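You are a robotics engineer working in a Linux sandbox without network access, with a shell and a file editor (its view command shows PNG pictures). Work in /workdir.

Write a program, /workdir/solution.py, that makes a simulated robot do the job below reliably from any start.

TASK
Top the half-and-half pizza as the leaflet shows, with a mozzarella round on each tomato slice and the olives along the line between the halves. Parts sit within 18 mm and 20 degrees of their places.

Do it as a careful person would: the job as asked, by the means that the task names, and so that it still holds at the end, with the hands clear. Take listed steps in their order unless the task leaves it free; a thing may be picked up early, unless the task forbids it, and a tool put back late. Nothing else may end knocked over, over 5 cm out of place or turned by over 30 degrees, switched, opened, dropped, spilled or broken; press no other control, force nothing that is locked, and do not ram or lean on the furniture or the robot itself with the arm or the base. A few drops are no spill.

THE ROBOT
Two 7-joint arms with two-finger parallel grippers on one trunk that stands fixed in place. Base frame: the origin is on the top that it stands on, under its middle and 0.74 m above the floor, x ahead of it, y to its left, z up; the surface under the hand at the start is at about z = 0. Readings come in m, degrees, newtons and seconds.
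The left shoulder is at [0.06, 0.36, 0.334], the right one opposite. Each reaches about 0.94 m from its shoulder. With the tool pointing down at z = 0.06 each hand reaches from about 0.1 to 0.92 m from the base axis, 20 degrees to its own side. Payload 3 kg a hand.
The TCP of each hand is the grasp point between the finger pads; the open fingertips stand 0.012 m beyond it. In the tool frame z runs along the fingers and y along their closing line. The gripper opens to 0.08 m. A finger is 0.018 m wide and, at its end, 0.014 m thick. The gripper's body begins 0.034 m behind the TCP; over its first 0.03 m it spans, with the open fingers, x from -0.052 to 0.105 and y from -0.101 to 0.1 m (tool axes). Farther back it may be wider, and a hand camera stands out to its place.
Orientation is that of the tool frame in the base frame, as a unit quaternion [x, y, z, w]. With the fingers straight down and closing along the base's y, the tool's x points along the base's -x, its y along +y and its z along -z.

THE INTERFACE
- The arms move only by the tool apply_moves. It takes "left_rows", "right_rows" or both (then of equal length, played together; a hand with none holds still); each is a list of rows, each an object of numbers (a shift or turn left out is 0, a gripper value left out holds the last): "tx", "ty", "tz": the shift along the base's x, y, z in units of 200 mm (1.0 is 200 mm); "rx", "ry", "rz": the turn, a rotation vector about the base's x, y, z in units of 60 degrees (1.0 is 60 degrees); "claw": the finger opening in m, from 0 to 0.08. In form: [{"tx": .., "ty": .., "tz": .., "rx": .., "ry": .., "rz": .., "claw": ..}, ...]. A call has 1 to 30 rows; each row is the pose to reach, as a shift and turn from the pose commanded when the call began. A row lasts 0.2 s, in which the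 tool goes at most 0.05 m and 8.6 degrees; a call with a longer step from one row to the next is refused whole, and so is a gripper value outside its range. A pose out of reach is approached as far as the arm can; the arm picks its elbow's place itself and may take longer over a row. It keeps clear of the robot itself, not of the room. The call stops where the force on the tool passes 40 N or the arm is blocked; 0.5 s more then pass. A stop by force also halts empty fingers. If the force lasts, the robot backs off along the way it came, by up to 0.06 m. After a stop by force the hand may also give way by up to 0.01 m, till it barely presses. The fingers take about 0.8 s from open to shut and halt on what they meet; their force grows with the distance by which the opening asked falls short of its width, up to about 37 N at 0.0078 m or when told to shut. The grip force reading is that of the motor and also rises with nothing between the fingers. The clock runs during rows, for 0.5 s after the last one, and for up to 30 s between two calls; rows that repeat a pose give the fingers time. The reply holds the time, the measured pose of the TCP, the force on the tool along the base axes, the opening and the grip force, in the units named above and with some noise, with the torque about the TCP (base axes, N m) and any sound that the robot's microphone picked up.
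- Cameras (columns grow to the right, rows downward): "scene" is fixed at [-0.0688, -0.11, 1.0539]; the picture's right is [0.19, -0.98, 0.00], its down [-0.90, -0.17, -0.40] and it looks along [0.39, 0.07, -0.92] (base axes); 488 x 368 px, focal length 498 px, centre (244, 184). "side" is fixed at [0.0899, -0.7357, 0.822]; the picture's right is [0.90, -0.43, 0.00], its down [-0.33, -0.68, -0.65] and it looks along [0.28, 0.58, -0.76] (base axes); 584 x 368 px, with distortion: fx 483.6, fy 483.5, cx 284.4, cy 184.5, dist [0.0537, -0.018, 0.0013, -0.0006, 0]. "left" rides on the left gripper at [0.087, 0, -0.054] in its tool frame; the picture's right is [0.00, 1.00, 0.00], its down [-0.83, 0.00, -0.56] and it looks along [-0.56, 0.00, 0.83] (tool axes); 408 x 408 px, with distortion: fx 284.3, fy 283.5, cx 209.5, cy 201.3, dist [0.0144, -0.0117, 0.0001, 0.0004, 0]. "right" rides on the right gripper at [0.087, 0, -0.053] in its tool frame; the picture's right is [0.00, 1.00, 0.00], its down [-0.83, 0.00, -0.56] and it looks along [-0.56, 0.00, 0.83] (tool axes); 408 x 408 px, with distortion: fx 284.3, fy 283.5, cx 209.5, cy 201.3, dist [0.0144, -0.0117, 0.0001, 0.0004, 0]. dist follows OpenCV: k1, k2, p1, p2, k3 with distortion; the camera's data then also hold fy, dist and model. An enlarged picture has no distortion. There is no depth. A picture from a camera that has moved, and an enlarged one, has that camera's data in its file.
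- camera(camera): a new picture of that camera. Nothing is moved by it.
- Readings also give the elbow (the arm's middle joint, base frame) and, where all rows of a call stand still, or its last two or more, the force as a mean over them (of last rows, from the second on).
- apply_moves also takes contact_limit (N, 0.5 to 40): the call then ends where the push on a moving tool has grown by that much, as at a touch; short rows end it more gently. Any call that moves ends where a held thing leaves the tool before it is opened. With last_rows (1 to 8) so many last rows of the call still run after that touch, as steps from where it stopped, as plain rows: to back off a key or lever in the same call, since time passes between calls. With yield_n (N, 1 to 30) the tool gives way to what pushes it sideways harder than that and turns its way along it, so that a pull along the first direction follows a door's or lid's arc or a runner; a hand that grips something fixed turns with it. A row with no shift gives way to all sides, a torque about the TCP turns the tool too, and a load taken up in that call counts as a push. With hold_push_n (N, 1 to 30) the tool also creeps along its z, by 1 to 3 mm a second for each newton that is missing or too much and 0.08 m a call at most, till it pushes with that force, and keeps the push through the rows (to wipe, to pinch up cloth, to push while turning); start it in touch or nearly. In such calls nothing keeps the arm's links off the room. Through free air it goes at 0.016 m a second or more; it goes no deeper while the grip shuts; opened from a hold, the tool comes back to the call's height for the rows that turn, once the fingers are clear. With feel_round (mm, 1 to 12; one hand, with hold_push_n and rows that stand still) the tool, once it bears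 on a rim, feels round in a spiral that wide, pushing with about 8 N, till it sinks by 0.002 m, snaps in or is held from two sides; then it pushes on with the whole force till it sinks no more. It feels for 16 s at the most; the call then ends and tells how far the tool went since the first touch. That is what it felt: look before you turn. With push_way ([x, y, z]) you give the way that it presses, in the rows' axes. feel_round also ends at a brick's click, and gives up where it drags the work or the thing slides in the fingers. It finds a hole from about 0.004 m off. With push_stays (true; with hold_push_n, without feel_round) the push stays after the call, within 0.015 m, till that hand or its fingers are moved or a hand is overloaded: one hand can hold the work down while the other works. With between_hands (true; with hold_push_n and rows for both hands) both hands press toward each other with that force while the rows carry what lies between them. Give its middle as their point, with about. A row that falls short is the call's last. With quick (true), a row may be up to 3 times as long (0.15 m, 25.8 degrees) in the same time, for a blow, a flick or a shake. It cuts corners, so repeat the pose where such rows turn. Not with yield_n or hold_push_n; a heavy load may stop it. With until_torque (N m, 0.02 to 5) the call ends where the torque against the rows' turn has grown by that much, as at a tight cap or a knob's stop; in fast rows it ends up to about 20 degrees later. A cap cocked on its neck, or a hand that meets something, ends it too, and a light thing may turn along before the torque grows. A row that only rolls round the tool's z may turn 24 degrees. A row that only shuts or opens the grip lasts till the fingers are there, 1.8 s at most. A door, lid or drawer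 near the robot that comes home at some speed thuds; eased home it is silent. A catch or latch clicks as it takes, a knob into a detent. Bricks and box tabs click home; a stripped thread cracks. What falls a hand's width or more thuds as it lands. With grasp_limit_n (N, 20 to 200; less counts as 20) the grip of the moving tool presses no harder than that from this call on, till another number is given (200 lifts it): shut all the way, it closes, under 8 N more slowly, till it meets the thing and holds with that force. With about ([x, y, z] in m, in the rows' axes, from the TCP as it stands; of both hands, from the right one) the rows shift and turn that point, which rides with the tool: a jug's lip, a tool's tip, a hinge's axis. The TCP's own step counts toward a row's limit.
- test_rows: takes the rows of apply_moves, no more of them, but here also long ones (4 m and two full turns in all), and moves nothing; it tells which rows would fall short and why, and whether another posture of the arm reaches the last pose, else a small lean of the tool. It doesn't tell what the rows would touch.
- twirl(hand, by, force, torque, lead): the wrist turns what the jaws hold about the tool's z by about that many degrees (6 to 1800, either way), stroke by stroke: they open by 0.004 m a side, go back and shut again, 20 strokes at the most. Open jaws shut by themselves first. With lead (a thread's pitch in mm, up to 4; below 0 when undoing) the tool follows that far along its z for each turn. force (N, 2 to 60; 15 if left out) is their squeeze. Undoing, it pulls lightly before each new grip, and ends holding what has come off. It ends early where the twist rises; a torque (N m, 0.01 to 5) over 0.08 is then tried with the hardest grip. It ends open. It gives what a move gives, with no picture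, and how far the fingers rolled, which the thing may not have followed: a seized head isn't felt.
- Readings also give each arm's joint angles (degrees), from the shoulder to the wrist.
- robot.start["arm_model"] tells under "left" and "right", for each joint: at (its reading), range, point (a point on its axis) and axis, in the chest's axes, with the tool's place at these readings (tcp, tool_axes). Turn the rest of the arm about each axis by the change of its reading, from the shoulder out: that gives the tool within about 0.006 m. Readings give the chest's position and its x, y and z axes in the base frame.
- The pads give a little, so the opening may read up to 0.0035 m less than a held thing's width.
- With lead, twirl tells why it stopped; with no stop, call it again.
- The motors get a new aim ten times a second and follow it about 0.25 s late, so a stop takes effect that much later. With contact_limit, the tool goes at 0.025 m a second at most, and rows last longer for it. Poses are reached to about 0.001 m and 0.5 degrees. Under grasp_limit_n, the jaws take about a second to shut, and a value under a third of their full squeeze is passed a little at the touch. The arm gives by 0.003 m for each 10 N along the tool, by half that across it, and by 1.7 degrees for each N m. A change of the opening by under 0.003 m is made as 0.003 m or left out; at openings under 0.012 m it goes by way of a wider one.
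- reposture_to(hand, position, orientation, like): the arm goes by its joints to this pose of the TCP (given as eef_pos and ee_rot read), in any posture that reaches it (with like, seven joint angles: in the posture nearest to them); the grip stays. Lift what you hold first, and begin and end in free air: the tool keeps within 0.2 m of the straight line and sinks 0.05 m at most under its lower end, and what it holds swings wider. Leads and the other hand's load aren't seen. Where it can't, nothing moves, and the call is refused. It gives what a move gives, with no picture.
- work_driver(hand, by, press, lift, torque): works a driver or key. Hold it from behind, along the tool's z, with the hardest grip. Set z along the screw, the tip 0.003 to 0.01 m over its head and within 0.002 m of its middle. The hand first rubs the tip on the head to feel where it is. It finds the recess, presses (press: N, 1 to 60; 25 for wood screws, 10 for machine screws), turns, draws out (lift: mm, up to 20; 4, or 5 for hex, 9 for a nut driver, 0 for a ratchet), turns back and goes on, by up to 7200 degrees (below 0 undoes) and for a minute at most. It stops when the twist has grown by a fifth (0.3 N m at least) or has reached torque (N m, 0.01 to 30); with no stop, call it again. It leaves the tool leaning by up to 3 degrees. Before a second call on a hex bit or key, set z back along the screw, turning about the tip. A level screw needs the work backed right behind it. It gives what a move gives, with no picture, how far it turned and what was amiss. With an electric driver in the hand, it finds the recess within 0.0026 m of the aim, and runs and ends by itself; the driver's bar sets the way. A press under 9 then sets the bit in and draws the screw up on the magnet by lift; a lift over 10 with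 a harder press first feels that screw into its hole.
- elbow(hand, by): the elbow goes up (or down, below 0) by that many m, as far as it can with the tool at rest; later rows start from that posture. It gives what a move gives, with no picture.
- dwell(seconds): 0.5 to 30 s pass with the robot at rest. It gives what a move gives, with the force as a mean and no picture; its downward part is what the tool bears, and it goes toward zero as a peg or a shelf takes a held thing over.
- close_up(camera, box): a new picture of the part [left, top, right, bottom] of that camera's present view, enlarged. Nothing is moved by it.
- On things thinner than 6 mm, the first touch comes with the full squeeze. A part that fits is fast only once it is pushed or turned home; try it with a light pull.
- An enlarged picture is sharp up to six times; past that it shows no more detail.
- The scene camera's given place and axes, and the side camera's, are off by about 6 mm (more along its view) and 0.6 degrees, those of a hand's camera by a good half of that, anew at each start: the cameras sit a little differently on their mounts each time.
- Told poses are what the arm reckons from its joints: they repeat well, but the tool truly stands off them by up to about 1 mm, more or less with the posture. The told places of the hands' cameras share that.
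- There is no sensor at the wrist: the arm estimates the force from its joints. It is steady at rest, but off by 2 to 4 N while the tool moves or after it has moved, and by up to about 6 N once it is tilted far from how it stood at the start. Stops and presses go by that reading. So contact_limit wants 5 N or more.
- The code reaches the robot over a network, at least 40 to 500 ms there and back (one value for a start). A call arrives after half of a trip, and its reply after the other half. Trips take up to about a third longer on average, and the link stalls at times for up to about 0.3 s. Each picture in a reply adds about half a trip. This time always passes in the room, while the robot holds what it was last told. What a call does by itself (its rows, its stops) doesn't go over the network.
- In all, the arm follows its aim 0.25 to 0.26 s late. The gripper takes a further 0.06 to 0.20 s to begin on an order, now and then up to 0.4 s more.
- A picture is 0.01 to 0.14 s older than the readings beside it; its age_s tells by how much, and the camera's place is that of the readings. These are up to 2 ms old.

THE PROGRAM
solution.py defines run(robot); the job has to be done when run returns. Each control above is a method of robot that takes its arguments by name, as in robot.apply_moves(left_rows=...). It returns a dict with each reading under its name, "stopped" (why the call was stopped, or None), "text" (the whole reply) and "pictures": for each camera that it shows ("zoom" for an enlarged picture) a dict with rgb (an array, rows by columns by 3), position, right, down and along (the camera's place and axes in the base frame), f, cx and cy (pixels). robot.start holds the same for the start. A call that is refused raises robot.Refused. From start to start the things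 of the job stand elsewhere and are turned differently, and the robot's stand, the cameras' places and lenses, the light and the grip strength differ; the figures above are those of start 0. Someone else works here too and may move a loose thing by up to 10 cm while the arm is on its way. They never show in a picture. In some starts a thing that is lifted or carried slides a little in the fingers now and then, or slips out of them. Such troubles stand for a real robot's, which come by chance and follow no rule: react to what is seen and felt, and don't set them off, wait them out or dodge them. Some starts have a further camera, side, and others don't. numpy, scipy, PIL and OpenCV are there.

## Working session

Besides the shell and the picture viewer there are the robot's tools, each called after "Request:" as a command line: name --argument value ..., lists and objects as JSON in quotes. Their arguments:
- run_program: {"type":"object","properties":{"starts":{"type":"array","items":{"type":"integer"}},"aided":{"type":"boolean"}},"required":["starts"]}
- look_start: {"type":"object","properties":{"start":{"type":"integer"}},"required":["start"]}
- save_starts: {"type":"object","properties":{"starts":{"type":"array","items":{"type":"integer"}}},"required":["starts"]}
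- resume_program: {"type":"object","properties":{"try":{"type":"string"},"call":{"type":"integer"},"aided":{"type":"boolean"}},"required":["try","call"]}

Start 0 reads:
clock: 0.0
left_eef_pos: [0.5622, 0.0207, 0.2804]
left_ee_rot: [0.001, 1.0, 0.0, 0.0]
left_force: [0.0, 0.0, 0.0]
left_ft_torque: [0.0, 0.0, 0.0]
left_gripper_width: 0.08
left_grip_force: 0.1
left_joint angles: [30.5, 12.7, 3.7, 109.8, -1.0, 57.5, 34.6]
left_elbow: [0.186, 0.2791, 0.6241]
right_eef_pos: [0.4668, -0.364, 0.3162]
right_ee_rot: [0.0, 1.0, -0.001, -0.001]
right_force: [0.0, 0.0, 0.0]
right_ft_torque: [0.0, 0.0, 0.0]
right_gripper_width: 0.08
right_grip_force: 0.0
right_joint angles: [-2.6, -23.5, 1.9, 145.5, 0.8, 58.1, -1.2]
right_elbow: [0.0102, -0.3551, 0.6572]
chest position: [0.0, -0.0002, 0.3341]
chest axes: [[1.0, 0.0, 0.0], [0.0, 1.0, 0.0], [0.0, 0.0, 1.0]]
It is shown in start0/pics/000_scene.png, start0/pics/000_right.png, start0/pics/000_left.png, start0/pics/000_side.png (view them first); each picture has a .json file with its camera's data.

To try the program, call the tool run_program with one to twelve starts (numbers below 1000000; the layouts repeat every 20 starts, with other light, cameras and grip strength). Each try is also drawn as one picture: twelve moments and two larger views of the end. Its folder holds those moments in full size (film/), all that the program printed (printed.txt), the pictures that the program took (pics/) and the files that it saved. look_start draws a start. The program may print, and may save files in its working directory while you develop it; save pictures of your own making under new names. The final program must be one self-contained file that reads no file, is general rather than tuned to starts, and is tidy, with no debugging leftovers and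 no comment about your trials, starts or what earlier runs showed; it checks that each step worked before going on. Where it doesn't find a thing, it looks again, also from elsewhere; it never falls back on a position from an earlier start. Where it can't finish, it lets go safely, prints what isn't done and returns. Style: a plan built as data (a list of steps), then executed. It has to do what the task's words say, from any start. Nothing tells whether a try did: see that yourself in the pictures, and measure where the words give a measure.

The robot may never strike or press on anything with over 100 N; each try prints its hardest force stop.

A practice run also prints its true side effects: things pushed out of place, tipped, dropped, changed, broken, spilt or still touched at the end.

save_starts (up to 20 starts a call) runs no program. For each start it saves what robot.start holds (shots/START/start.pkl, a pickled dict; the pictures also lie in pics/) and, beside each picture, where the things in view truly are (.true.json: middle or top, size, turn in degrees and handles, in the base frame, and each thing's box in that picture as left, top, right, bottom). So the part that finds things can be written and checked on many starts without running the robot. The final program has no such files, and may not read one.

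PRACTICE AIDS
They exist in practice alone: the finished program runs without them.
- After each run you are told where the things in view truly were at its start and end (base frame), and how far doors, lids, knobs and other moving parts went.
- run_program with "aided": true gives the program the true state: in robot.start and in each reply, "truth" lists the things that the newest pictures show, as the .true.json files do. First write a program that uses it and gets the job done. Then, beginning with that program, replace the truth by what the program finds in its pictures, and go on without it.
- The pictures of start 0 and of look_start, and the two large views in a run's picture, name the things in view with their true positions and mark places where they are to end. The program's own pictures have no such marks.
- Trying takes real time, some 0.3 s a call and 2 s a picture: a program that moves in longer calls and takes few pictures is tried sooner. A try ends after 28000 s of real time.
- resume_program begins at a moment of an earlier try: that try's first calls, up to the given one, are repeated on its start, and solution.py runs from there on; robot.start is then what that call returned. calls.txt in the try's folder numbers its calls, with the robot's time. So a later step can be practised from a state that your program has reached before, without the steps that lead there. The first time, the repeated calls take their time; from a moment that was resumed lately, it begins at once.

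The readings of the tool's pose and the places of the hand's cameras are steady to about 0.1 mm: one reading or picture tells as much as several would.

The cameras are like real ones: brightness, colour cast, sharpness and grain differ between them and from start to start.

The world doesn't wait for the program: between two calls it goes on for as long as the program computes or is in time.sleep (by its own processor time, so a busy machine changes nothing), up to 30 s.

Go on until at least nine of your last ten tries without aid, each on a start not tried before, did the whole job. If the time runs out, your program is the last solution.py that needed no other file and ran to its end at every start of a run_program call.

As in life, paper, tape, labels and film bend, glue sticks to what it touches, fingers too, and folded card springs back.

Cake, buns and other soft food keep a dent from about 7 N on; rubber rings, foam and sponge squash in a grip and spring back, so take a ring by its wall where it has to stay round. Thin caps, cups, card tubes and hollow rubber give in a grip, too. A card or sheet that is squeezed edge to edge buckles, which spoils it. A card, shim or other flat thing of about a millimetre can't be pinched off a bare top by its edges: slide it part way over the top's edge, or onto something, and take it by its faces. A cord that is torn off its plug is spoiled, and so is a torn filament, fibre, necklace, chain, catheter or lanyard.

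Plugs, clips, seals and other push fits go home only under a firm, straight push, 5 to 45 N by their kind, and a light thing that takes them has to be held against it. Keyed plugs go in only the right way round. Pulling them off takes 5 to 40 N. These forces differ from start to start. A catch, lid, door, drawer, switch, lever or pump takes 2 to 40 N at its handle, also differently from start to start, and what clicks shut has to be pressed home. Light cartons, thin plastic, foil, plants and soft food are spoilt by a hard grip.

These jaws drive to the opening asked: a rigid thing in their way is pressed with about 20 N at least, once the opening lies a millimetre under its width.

```bash
cd /workdir; ls -laR . | head -50; cat start0/pics/*.json
```

```text
.:
total 16
drwxr-xr-x  4 agent agent 4096 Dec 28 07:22 .
drwxr-xr-x 22 root  root  4096 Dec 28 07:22 ..
drwxr-xr-x  2 agent agent 4096 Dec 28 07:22 pics
drwxr-xr-x  3 agent agent 4096 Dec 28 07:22 start0

./pics:
total 8
drwxr-xr-x 2 agent agent 4096 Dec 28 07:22 .
drwxr-xr-x 4 agent agent 4096 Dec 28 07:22 ..

./start0:
total 12
drwxr-xr-x 3 agent agent 4096 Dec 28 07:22 .
drwxr-xr-x 4 agent agent 4096 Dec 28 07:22 ..
drwxr-xr-x 2 agent agent 4096 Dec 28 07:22 pics

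./start0/pics:
total 1108
drwxr-xr-x 2 agent agent   4096 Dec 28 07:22 .
drwxr-xr-x 3 agent agent   4096 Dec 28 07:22 ..
-rw-r--r-- 1 agent agent    274 Jan  1  1970 000_left.json
-rw-r--r-- 1 agent agent 235384 Jan  1  1970 000_left.png
-rw-r--r-- 1 agent agent    273 Jan  1  1970 000_right.json
-rw-r--r-- 1 agent agent 252652 Jan  1  1970 000_right.png
-rw-r--r-- 1 agent agent    194 Jan  1  1970 000_scene.json
-rw-r--r-- 1 agent agent 269001 Jan  1  1970 000_scene.png
-rw-r--r-- 1 agent agent    275 Jan  1  1970 000_side.json
-rw-r--r-- 1 agent agent 347655 Jan  1  1970 000_side.png
{"position": [0.4751, 0.0202, 0.3344], "right": [0.0037, 1.0, -0.0022], "down": [0.8269, -0.0018, 0.5624], "along": [0.5624, -0.004, -0.8269], "f": 284.3, "cx": 209.5, "cy": 201.3, "fy": 283.5, "dist": [0.0144, -0.0117, 0.0001, 0.0004, 0], "model": "radial", "age_s": 0.106}{"position": [0.3799, -0.3632, 0.3702], "right": [0.0014, 1.0, -0.0039], "down": [0.8276, 0.001, 0.5614], "along": [0.5614, -0.004, -0.8276], "f": 284.3, "cx": 209.5, "cy": 201.3, "fy": 283.5, "dist": [0.0144, -0.0117, 0.0001, 0.0004, 0], "model": "radial", "age_s": 0.115}{"position": [-0.0688, -0.11, 1.0539], "right": [0.1854, -0.9827, 0.0], "down": [-0.901, -0.17, -0.3992], "along": [0.3923, 0.074, -0.9169], "f": 497.5, "cx": 244.0, "cy": 184.0, "age_s": 0.085}{"position": [0.0899, -0.7357, 0.822], "right": [0.9004, -0.435, 0.0], "down": [-0.3307, -0.6846, -0.6496], "along": [0.2826, 0.5849, -0.7603], "f": 483.6, "cx": 284.4, "cy": 184.5, "fy": 483.5, "dist": [0.0537, -0.018, 0.0013, -0.0006, 0], "model": "radial", "age_s": 0.099}
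```

View /workdir/start0/pics/000_scene.png

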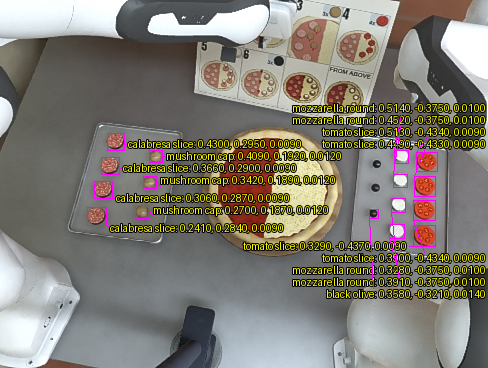

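View /workdir/start0/pics/000_right.png

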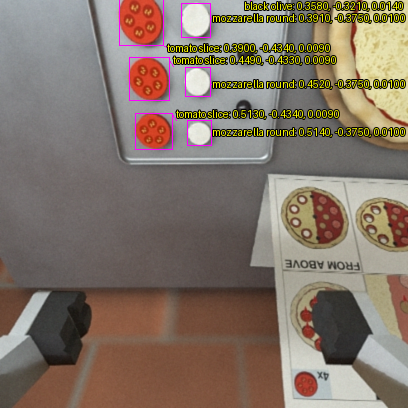

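View /workdir/start0/pics/000_left.png

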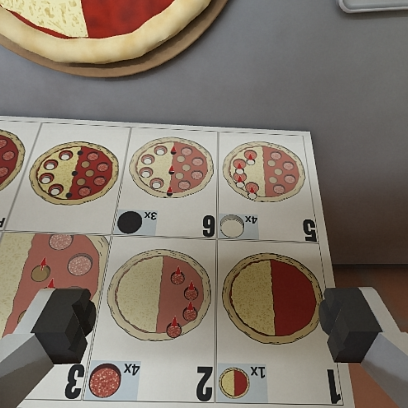

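View /workdir/start0/pics/000_side.png

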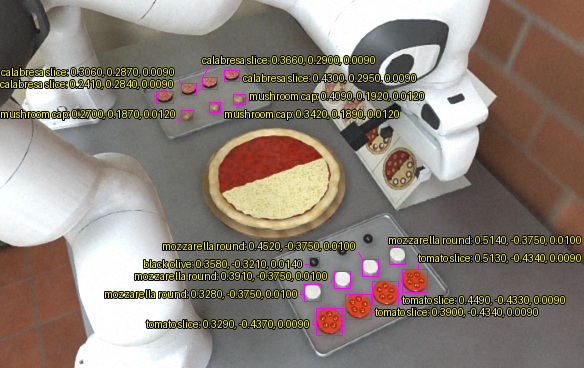

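Request:
save_starts --starts '[0,1,2,3,4,5,6,7,8,9,10,11,12,13,14,15,16,17,18,19]'

```text
shots/0: start.pkl, pics/000_scene.true.json, pics/000_right.true.json, pics/000_left.true.json, pics/000_side.true.json
shots/1: start.pkl, pics/000_scene.true.json, pics/000_right.true.json, pics/000_left.true.json, pics/000_side.true.json
shots/2: start.pkl, pics/000_scene.true.json, pics/000_right.true.json, pics/000_left.true.json, pics/000_side.true.json
shots/3: start.pkl, pics/000_scene.true.json, pics/000_right.true.json, pics/000_left.true.json, pics/000_side.true.json
shots/4: start.pkl, pics/000_scene.true.json, pics/000_right.true.json, pics/000_left.true.json, pics/000_side.true.json
shots/5: start.pkl, pics/000_scene.true.json, pics/000_right.true.json, pics/000_left.true.json, pics/000_side.true.json
shots/6: start.pkl, pics/000_scene.true.json, pics/000_right.true.json, pics/000_left.true.json, pics/000_side.true.json
shots/7: start.pkl, pics/000_scene.true.json, pics/000_right.true.json, pics/000_left.true.json, pics/000_side.true.json
shots/8: start.pkl, pics/000_scene.true.json, pics/000_right.true.json, pics/000_left.true.json, pics/000_side.true.json
shots/9: start.pkl, pics/000_scene.true.json, pics/000_right.true.json, pics/000_left.true.json, pics/000_side.true.json
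shots/10: start.pkl, pics/000_scene.true.json, pics/000_right.true.json, pics/000_left.true.json, pics/000_side.true.json
shots/11: start.pkl, pics/000_scene.true.json, pics/000_right.true.json, pics/000_left.true.json, pics/000_side.true.json
shots/12: start.pkl, pics/000_scene.true.json, pics/000_right.true.json, pics/000_left.true.json, pics/000_side.true.json
shots/13: start.pkl, pics/000_scene.true.json, pics/000_right.true.json, pics/000_left.true.json, pics/000_side.true.json
shots/14: start.pkl, pics/000_scene.true.json, pics/000_right.true.json, pics/000_left.true.json, pics/000_side.true.json
shots/15: start.pkl, pics/000_scene.true.json, pics/000_right.true.json, pics/000_left.true.json, pics/000_side.true.json
shots/16: start.pkl, pics/000_scene.true.json, pics/000_right.true.json, pics/000_left.true.json, pics/000_side.true.json
shots/17: start.pkl, pics/000_scene.true.json, pics/000_right.true.json, pics/000_left.true.json, pics/000_side.true.json
shots/18: start.pkl, pics/000_scene.true.json, pics/000_right.true.json, pics/000_left.true.json, pics/000_side.true.json
shots/19: start.pkl, pics/000_scene.true.json, pics/000_right.true.json, pics/000_left.true.json, pics/000_side.true.json
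```

Request:
look_start --start 1

```text
clock: 0.0
left_eef_pos: [0.5262, 0.1575, 0.3577]
left_ee_rot: [-0.001, 1.0, 0.0, 0.0]
left_force: [0.0, 0.0, 0.0]
left_ft_torque: [0.0, 0.0, 0.0]
left_gripper_width: 0.08
left_grip_force: 0.1
left_joint angles: [17.2, -7.9, 6.0, 123.7, 0.9, 64.0, 22.8]
left_elbow: [0.094, 0.341, 0.6581]
right_eef_pos: [0.4549, -0.3262, 0.3179]
right_ee_rot: [-0.001, 1.0, 0.0, 0.0]
right_force: [0.0, 0.0, 0.0]
right_ft_torque: [0.0, 0.0, 0.0]
right_gripper_width: 0.08
right_grip_force: 0.1
right_joint angles: [2.0, -25.7, 2.7, 147.1, 1.3, 58.6, 3.7]
right_elbow: [-0.0029, -0.3579, 0.654]
chest position: [-0.0002, 0.0001, 0.334]
chest axes: [[1.0, 0.0004, 0.0], [-0.0004, 1.0, 0.0], [0.0, 0.0, 1.0]]
pictures: runs/002_start1/pics/000_scene.png, runs/002_start1/pics/000_right.png, runs/002_start1/pics/000_left.png, runs/002_start1/pics/000_side.png
```

```bash
cd /workdir; ls shots/0 shots/0/pics; cat shots/0/pics/000_scene.true.json; python3 -c "
import pickle
d=pickle.load(open('shots/0/start.pkl','rb'))
for k,v in d.items():
    if k=='pictures':
        for kk,vv in v.items(): print(kk,{a:(b if a!='rgb' else b.shape) for a,b in vv.items()})
    else: print(k,v)
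"; nproc; free -g; python3 -c "import cv2,scipy,numpy; print(cv2.__version__,scipy.__version__,numpy.__version__)"; pip list 2>/dev/null
```

```text
shots/0:
pics
start.pkl

shots/0/pics:
000_left.json
000_left.png
000_left.true.json
000_right.json
000_right.png
000_right.true.json
000_scene.json
000_scene.png
000_scene.true.json
000_side.json
000_side.png
000_side.true.json
{"time_s": 0.0, "things": [{"name": "calabresa slice", "centre": [0.241, 0.284, 0.009], "size": [0.04, 0.039, 0.009], "yaw": -168.0, "tilt": 0, "foot_top_z": [0.004, 0.013], "box": [87, 207, 106, 225]}, {"name": "calabresa slice", "centre": [0.306, 0.287, 0.009], "size": [0.04, 0.039, 0.009], "yaw": -107.0, "tilt": 0, "foot_top_z": [0.004, 0.013], "box": [94, 181, 112, 198]}, {"name": "calabresa slice", "centre": [0.366, 0.29, 0.009], "size": [0.04, 0.039, 0.009], "yaw": -92.0, "tilt": 0, "foot_top_z": [0.004, 0.013], "box": [101, 157, 119, 174]}, {"name": "calabresa slice", "centre": [0.43, 0.295, 0.009], "size": [0.04, 0.039, 0.009], "yaw": -121.0, "tilt": 0, "foot_top_z": [0.004, 0.013], "box": [107, 133, 124, 150]}, {"name": "mushroom cap", "centre": [0.27, 0.187, 0.012], "size": [0.029, 0.029, 0.016], "yaw": -157.0, "tilt": 0, "foot_top_z": [0.004, 0.02], "box": [135, 205, 149, 218]}, {"name": "mushroom cap", "centre": [0.342, 0.189, 0.012], "size": [0.029, 0.029, 0.016], "yaw": 16.0, "tilt": 0, "foot_top_z": [0.004, 0.02], "box": [143, 176, 156, 188]}, {"name": "mushroom cap", "centre": [0.409, 0.192, 0.012], "size": [0.029, 0.029, 0.016], "yaw": 34.0, "tilt": 0, "foot_top_z": [0.004, 0.02], "box": [149, 150, 162, 162]}, {"name": "tomato slice", "centre": [0.329, -0.437, 0.009], "size": [0.046, 0.045, 0.009], "yaw": 135.0, "tilt": 0, "foot_top_z": [0.004, 0.013], "box": [413, 225, 435, 246]},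 {"name": "tomato slice", "centre": [0.39, -0.434, 0.009], "size": [0.046, 0.045, 0.009], "yaw": -159.0, "tilt": 0, "foot_top_z": [0.004, 0.013], "box": [413, 200, 435, 220]}, {"name": "tomato slice", "centre": [0.449, -0.433, 0.009], "size": [0.046, 0.045, 0.009], "yaw": -82.0, "tilt": 0, "foot_top_z": [0.004, 0.013], "box": [414, 176, 435, 196]}, {"name": "tomato slice", "centre": [0.513, -0.434, 0.009], "size": [0.046, 0.045, 0.009], "yaw": -109.0, "tilt": 0, "foot_top_z": [0.004, 0.013], "box": [416, 152, 437, 171]}, {"name": "mozzarella round", "centre": [0.328, -0.375, 0.01], "size": [0.03, 0.029, 0.012], "yaw": -68.0, "tilt": 0, "foot_top_z": [0.004, 0.016], "box": [389, 224, 404, 238]}, {"name": "mozzarella round", "centre": [0.391, -0.375, 0.01], "size": [0.03, 0.029, 0.012], "yaw": -149.0, "tilt": 0, "foot_top_z": [0.004, 0.016], "box": [391, 198, 405, 212]}, {"name": "mozzarella round", "centre": [0.452, -0.375, 0.01], "size": [0.03, 0.029, 0.012], "yaw": 73.0, "tilt": 0, "foot_top_z": [0.004, 0.016], "box": [393, 174, 407, 187]}, {"name": "mozzarella round", "centre": [0.514, -0.375, 0.01], "size": [0.03, 0.029, 0.012], "yaw": 2.0, "tilt": 0, "foot_top_z": [0.004, 0.016], "box": [394, 150, 408, 163]}, {"name": "black olive", "centre": [0.358, -0.321, 0.014], "size": [0.02, 0.02, 0.02], "yaw": -131.0, "tilt": 0, "foot_top_z": [0.004, 0.024], "box": [369, 209, 378, 218]}]}stopped None
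text clock: 0.0
left_eef_pos: [0.5622, 0.0207, 0.2804]
left_ee_rot: [0.001, 1.0, 0.0, 0.0]
left_force: [0.0, 0.0, 0.0]
left_ft_torque: [0.0, 0.0, 0.0]
left_gripper_width: 0.08
left_grip_force: 0.1
left_joint angles: [30.5, 12.7, 3.7, 109.8, -1.0, 57.5, 34.6]
left_elbow: [0.186, 0.2791, 0.6241]
right_eef_pos: [0.4668, -0.364, 0.3162]
right_ee_rot: [0.0, 1.0, -0.001, -0.001]
right_force: [0.0, 0.0, 0.0]
right_ft_torque: [0.0, 0.0, 0.0]
right_gripper_width: 0.08
right_grip_force: 0.0
right_joint angles: [-2.6, -23.5, 1.9, 145.5, 0.8, 58.1, -1.2]
right_elbow: [0.0102, -0.3551, 0.6572]
chest position: [0.0, -0.0002, 0.3341]
chest axes: [[1.0, 0.0, 0.0], [0.0, 1.0, 0.0], [0.0, 0.0, 1.0]]
clock 0.0
left_eef_pos [0.5622, 0.0207, 0.2804]
left_ee_rot [0.001, 1.0, 0.0, 0.0]
left_force [0.0, 0.0, 0.0]
left_ft_torque [0.0, 0.0, 0.0]
left_gripper_width 0.08
left_grip_force 0.1
left_joint angles [30.5, 12.7, 3.7, 109.8, -1.0, 57.5, 34.6]
left_elbow [0.186, 0.2791, 0.6241]
right_eef_pos [0.4668, -0.364, 0.3162]
right_ee_rot [0.0, 1.0, -0.001, -0.001]
right_force [0.0, 0.0, 0.0]
right_ft_torque [0.0, 0.0, 0.0]
right_gripper_width 0.08
right_grip_force 0.0
right_joint angles [-2.6, -23.5, 1.9, 145.5, 0.8, 58.1, -1.2]
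right_elbow [0.0102, -0.3551, 0.6572]
chest position [0.0, -0.0002, 0.3341]
chest axes [[1.0, 0.0, 0.0], [0.0, 1.0, 0.0], [0.0, 0.0, 1.0]]
scene {'position': array([-0.0688, -0.11  ,  1.0539]), 'right': array([ 0.1854, -0.9827,  0.    ]), 'down': array([-0.901 , -0.17  , -0.3992]), 'along': array([ 0.3923,  0.074 , -0.9169]), 'f': 497.5, 'cx': 244.0, 'cy': 184.0, 'age_s': 0.085, 'rgb': (368, 488, 3)}
right {'position': array([ 0.3799, -0.3632,  0.3702]), 'right': array([ 0.0014,  1.    , -0.0039]), 'down': array([0.8276, 0.001 , 0.5614]), 'along': array([ 0.5614, -0.004 , -0.8276]), 'f': 284.3, 'cx': 209.5, 'cy': 201.3, 'fy': 283.5, 'dist': array([ 0.0144, -0.0117,  0.0001,  0.0004,  0.    ]), 'model': 'radial', 'age_s': 0.115, 'rgb': (408, 408, 3)}
left {'position': array([0.4751, 0.0202, 0.3344]), 'right': array([ 0.0037,  1.    , -0.0022]), 'down': array([ 0.8269, -0.0018,  0.5624]), 'along': array([ 0.5624, -0.004 , -0.8269]), 'f': 284.3, 'cx': 209.5, 'cy': 201.3, 'fy': 283.5, 'dist': array([ 0.0144, -0.0117,  0.0001,  0.0004,  0.    ]), 'model': 'radial', 'age_s': 0.106, 'rgb': (408, 408, 3)}
side {'position': array([ 0.0899, -0.7357,  0.822 ]), 'right': array([ 0.9004, -0.435 ,  0.    ]), 'down': array([-0.3307, -0.6846, -0.6496]), 'along': array([ 0.2826,  0.5849, -0.7603]), 'f': 483.6, 'cx': 284.4, 'cy': 184.5, 'fy': 483.5, 'dist': array([ 0.0537, -0.018 ,  0.0013, -0.0006,  0.    ]), 'model': 'radial', 'age_s': 0.099, 'rgb': (368, 584, 3)}
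arm_model {'left': {'at': [30.55, 12.69, 3.73, 109.83, -0.97, 57.49, 34.58], 'range': [[-164.0, 164.0], [-99.0, 99.0], [-164.0, 164.0], [6.0, 174.0], [-164.0, 164.0], [-33.0, 179.0], [-209.0, 119.0]], 'point': [[0.06, 0.36, 0.0], [0.06, 0.36, 0.0], [0.1198, 0.3247, 0.3083], [0.1862, 0.2793, 0.2902], [0.4897, 0.0708, 0.1535], [0.4897, 0.0708, 0.1535], [0.5621, 0.0207, 0.0465]], 'axis': [[0.0, 0.0, -1.0], [0.5083, 0.8612, 0.0], [-0.1892, 0.1117, -0.9756], [0.5618, 0.8272, -0.0143], [-0.6934, 0.4802, 0.5372], [0.5693, 0.8221, 0.0], [-0.0002, 0.0002, 1.0]], 'slides': [False, False, False, False, False, False, False], 'tcp': [0.5621, 0.0206, -0.0535], 'tool_axes': [[-1.0, 0.0021, -0.0002], [0.0021, 1.0, -0.0002], [0.0002, -0.0002, -1.0]]}, 'right': {'at': [-2.56, -23.54, 1.94, 145.51, 0.79, 58.07, -1.2], 'range': [[-164.0, 164.0], [-99.0, 99.0], [-164.0, 164.0], [6.0, 174.0], [-164.0, 164.0], [-33.0, 179.0], [-209.0, 119.0]], 'point': [[0.06, -0.36, 0.0], [0.06, -0.36, 0.0], [-0.0661, -0.3544, 0.2897], [0.0096, -0.355, 0.3227], [0.3789, -0.3618, 0.1893], [0.3789, -0.3618, 0.1893], [0.4668, -0.3639, 0.0822]], 'axis': [[0.0, 0.0, 1.0], [0.0447, 0.999, 0.0], [-0.3989, 0.0178, 0.9168], [0.0137, 0.9998, -0.0135], [0.848, -0.0188, -0.5296], [0.021, 0.9998, -0.0018], [-0.001, -0.0018, -1.0]], 'slides': [False, False, False, False, False, False, False], 'tcp': [0.4667, -0.364, -0.0178], 'tool_axes': [[-1.0, 0.0, 0.001], [0.0, 1.0, -0.0018], [-0.001, -0.0018, -1.0]]}}
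2
               total        used        free      shared  buff/cache   available
Mem:               3           0           3           0           0           3
Swap:              0           0           0
4.12.0 1.16.1 2.3.5
```

```bash
cd /workdir; mkdir -p dev; cat > dev/mont.py <<'E'
import sys
from PIL import Image, ImageDraw
def mont(files,out,cols,scale=1,labels=None):
    ims=[Image.open(f).convert('RGB') if isinstance(f,str) else Image.fromarray(f) for f in files]
    w=max(i.width for i in ims);h=max(i.height for i in ims)
    w=int(w*scale);h=int(h*scale)
    rows=(len(ims)+cols-1)//cols
    M=Image.new('RGB',(w*cols,h*rows))
    for k,i in enumerate(ims):
        i=i.resize((int(i.width*scale),int(i.height*scale)),Image.LANCZOS)
        if labels: ImageDraw.Draw(i).text((2,2),str(labels[k]),fill=(255,255,0))
        M.paste(i,((k%cols)*w,(k//cols)*h))
    M.save(out)
E
cd dev; python3 -c "
from mont import *
mont([f'../shots/{i}/pics/000_scene.png' for i in range(0,12)],'m1.png',4,labels=range(12))
mont([f'../shots/{i}/pics/000_scene.png' for i in range(12,20)],'m2.png',4,labels=range(12,20))
"
```

```text
(no output)
```

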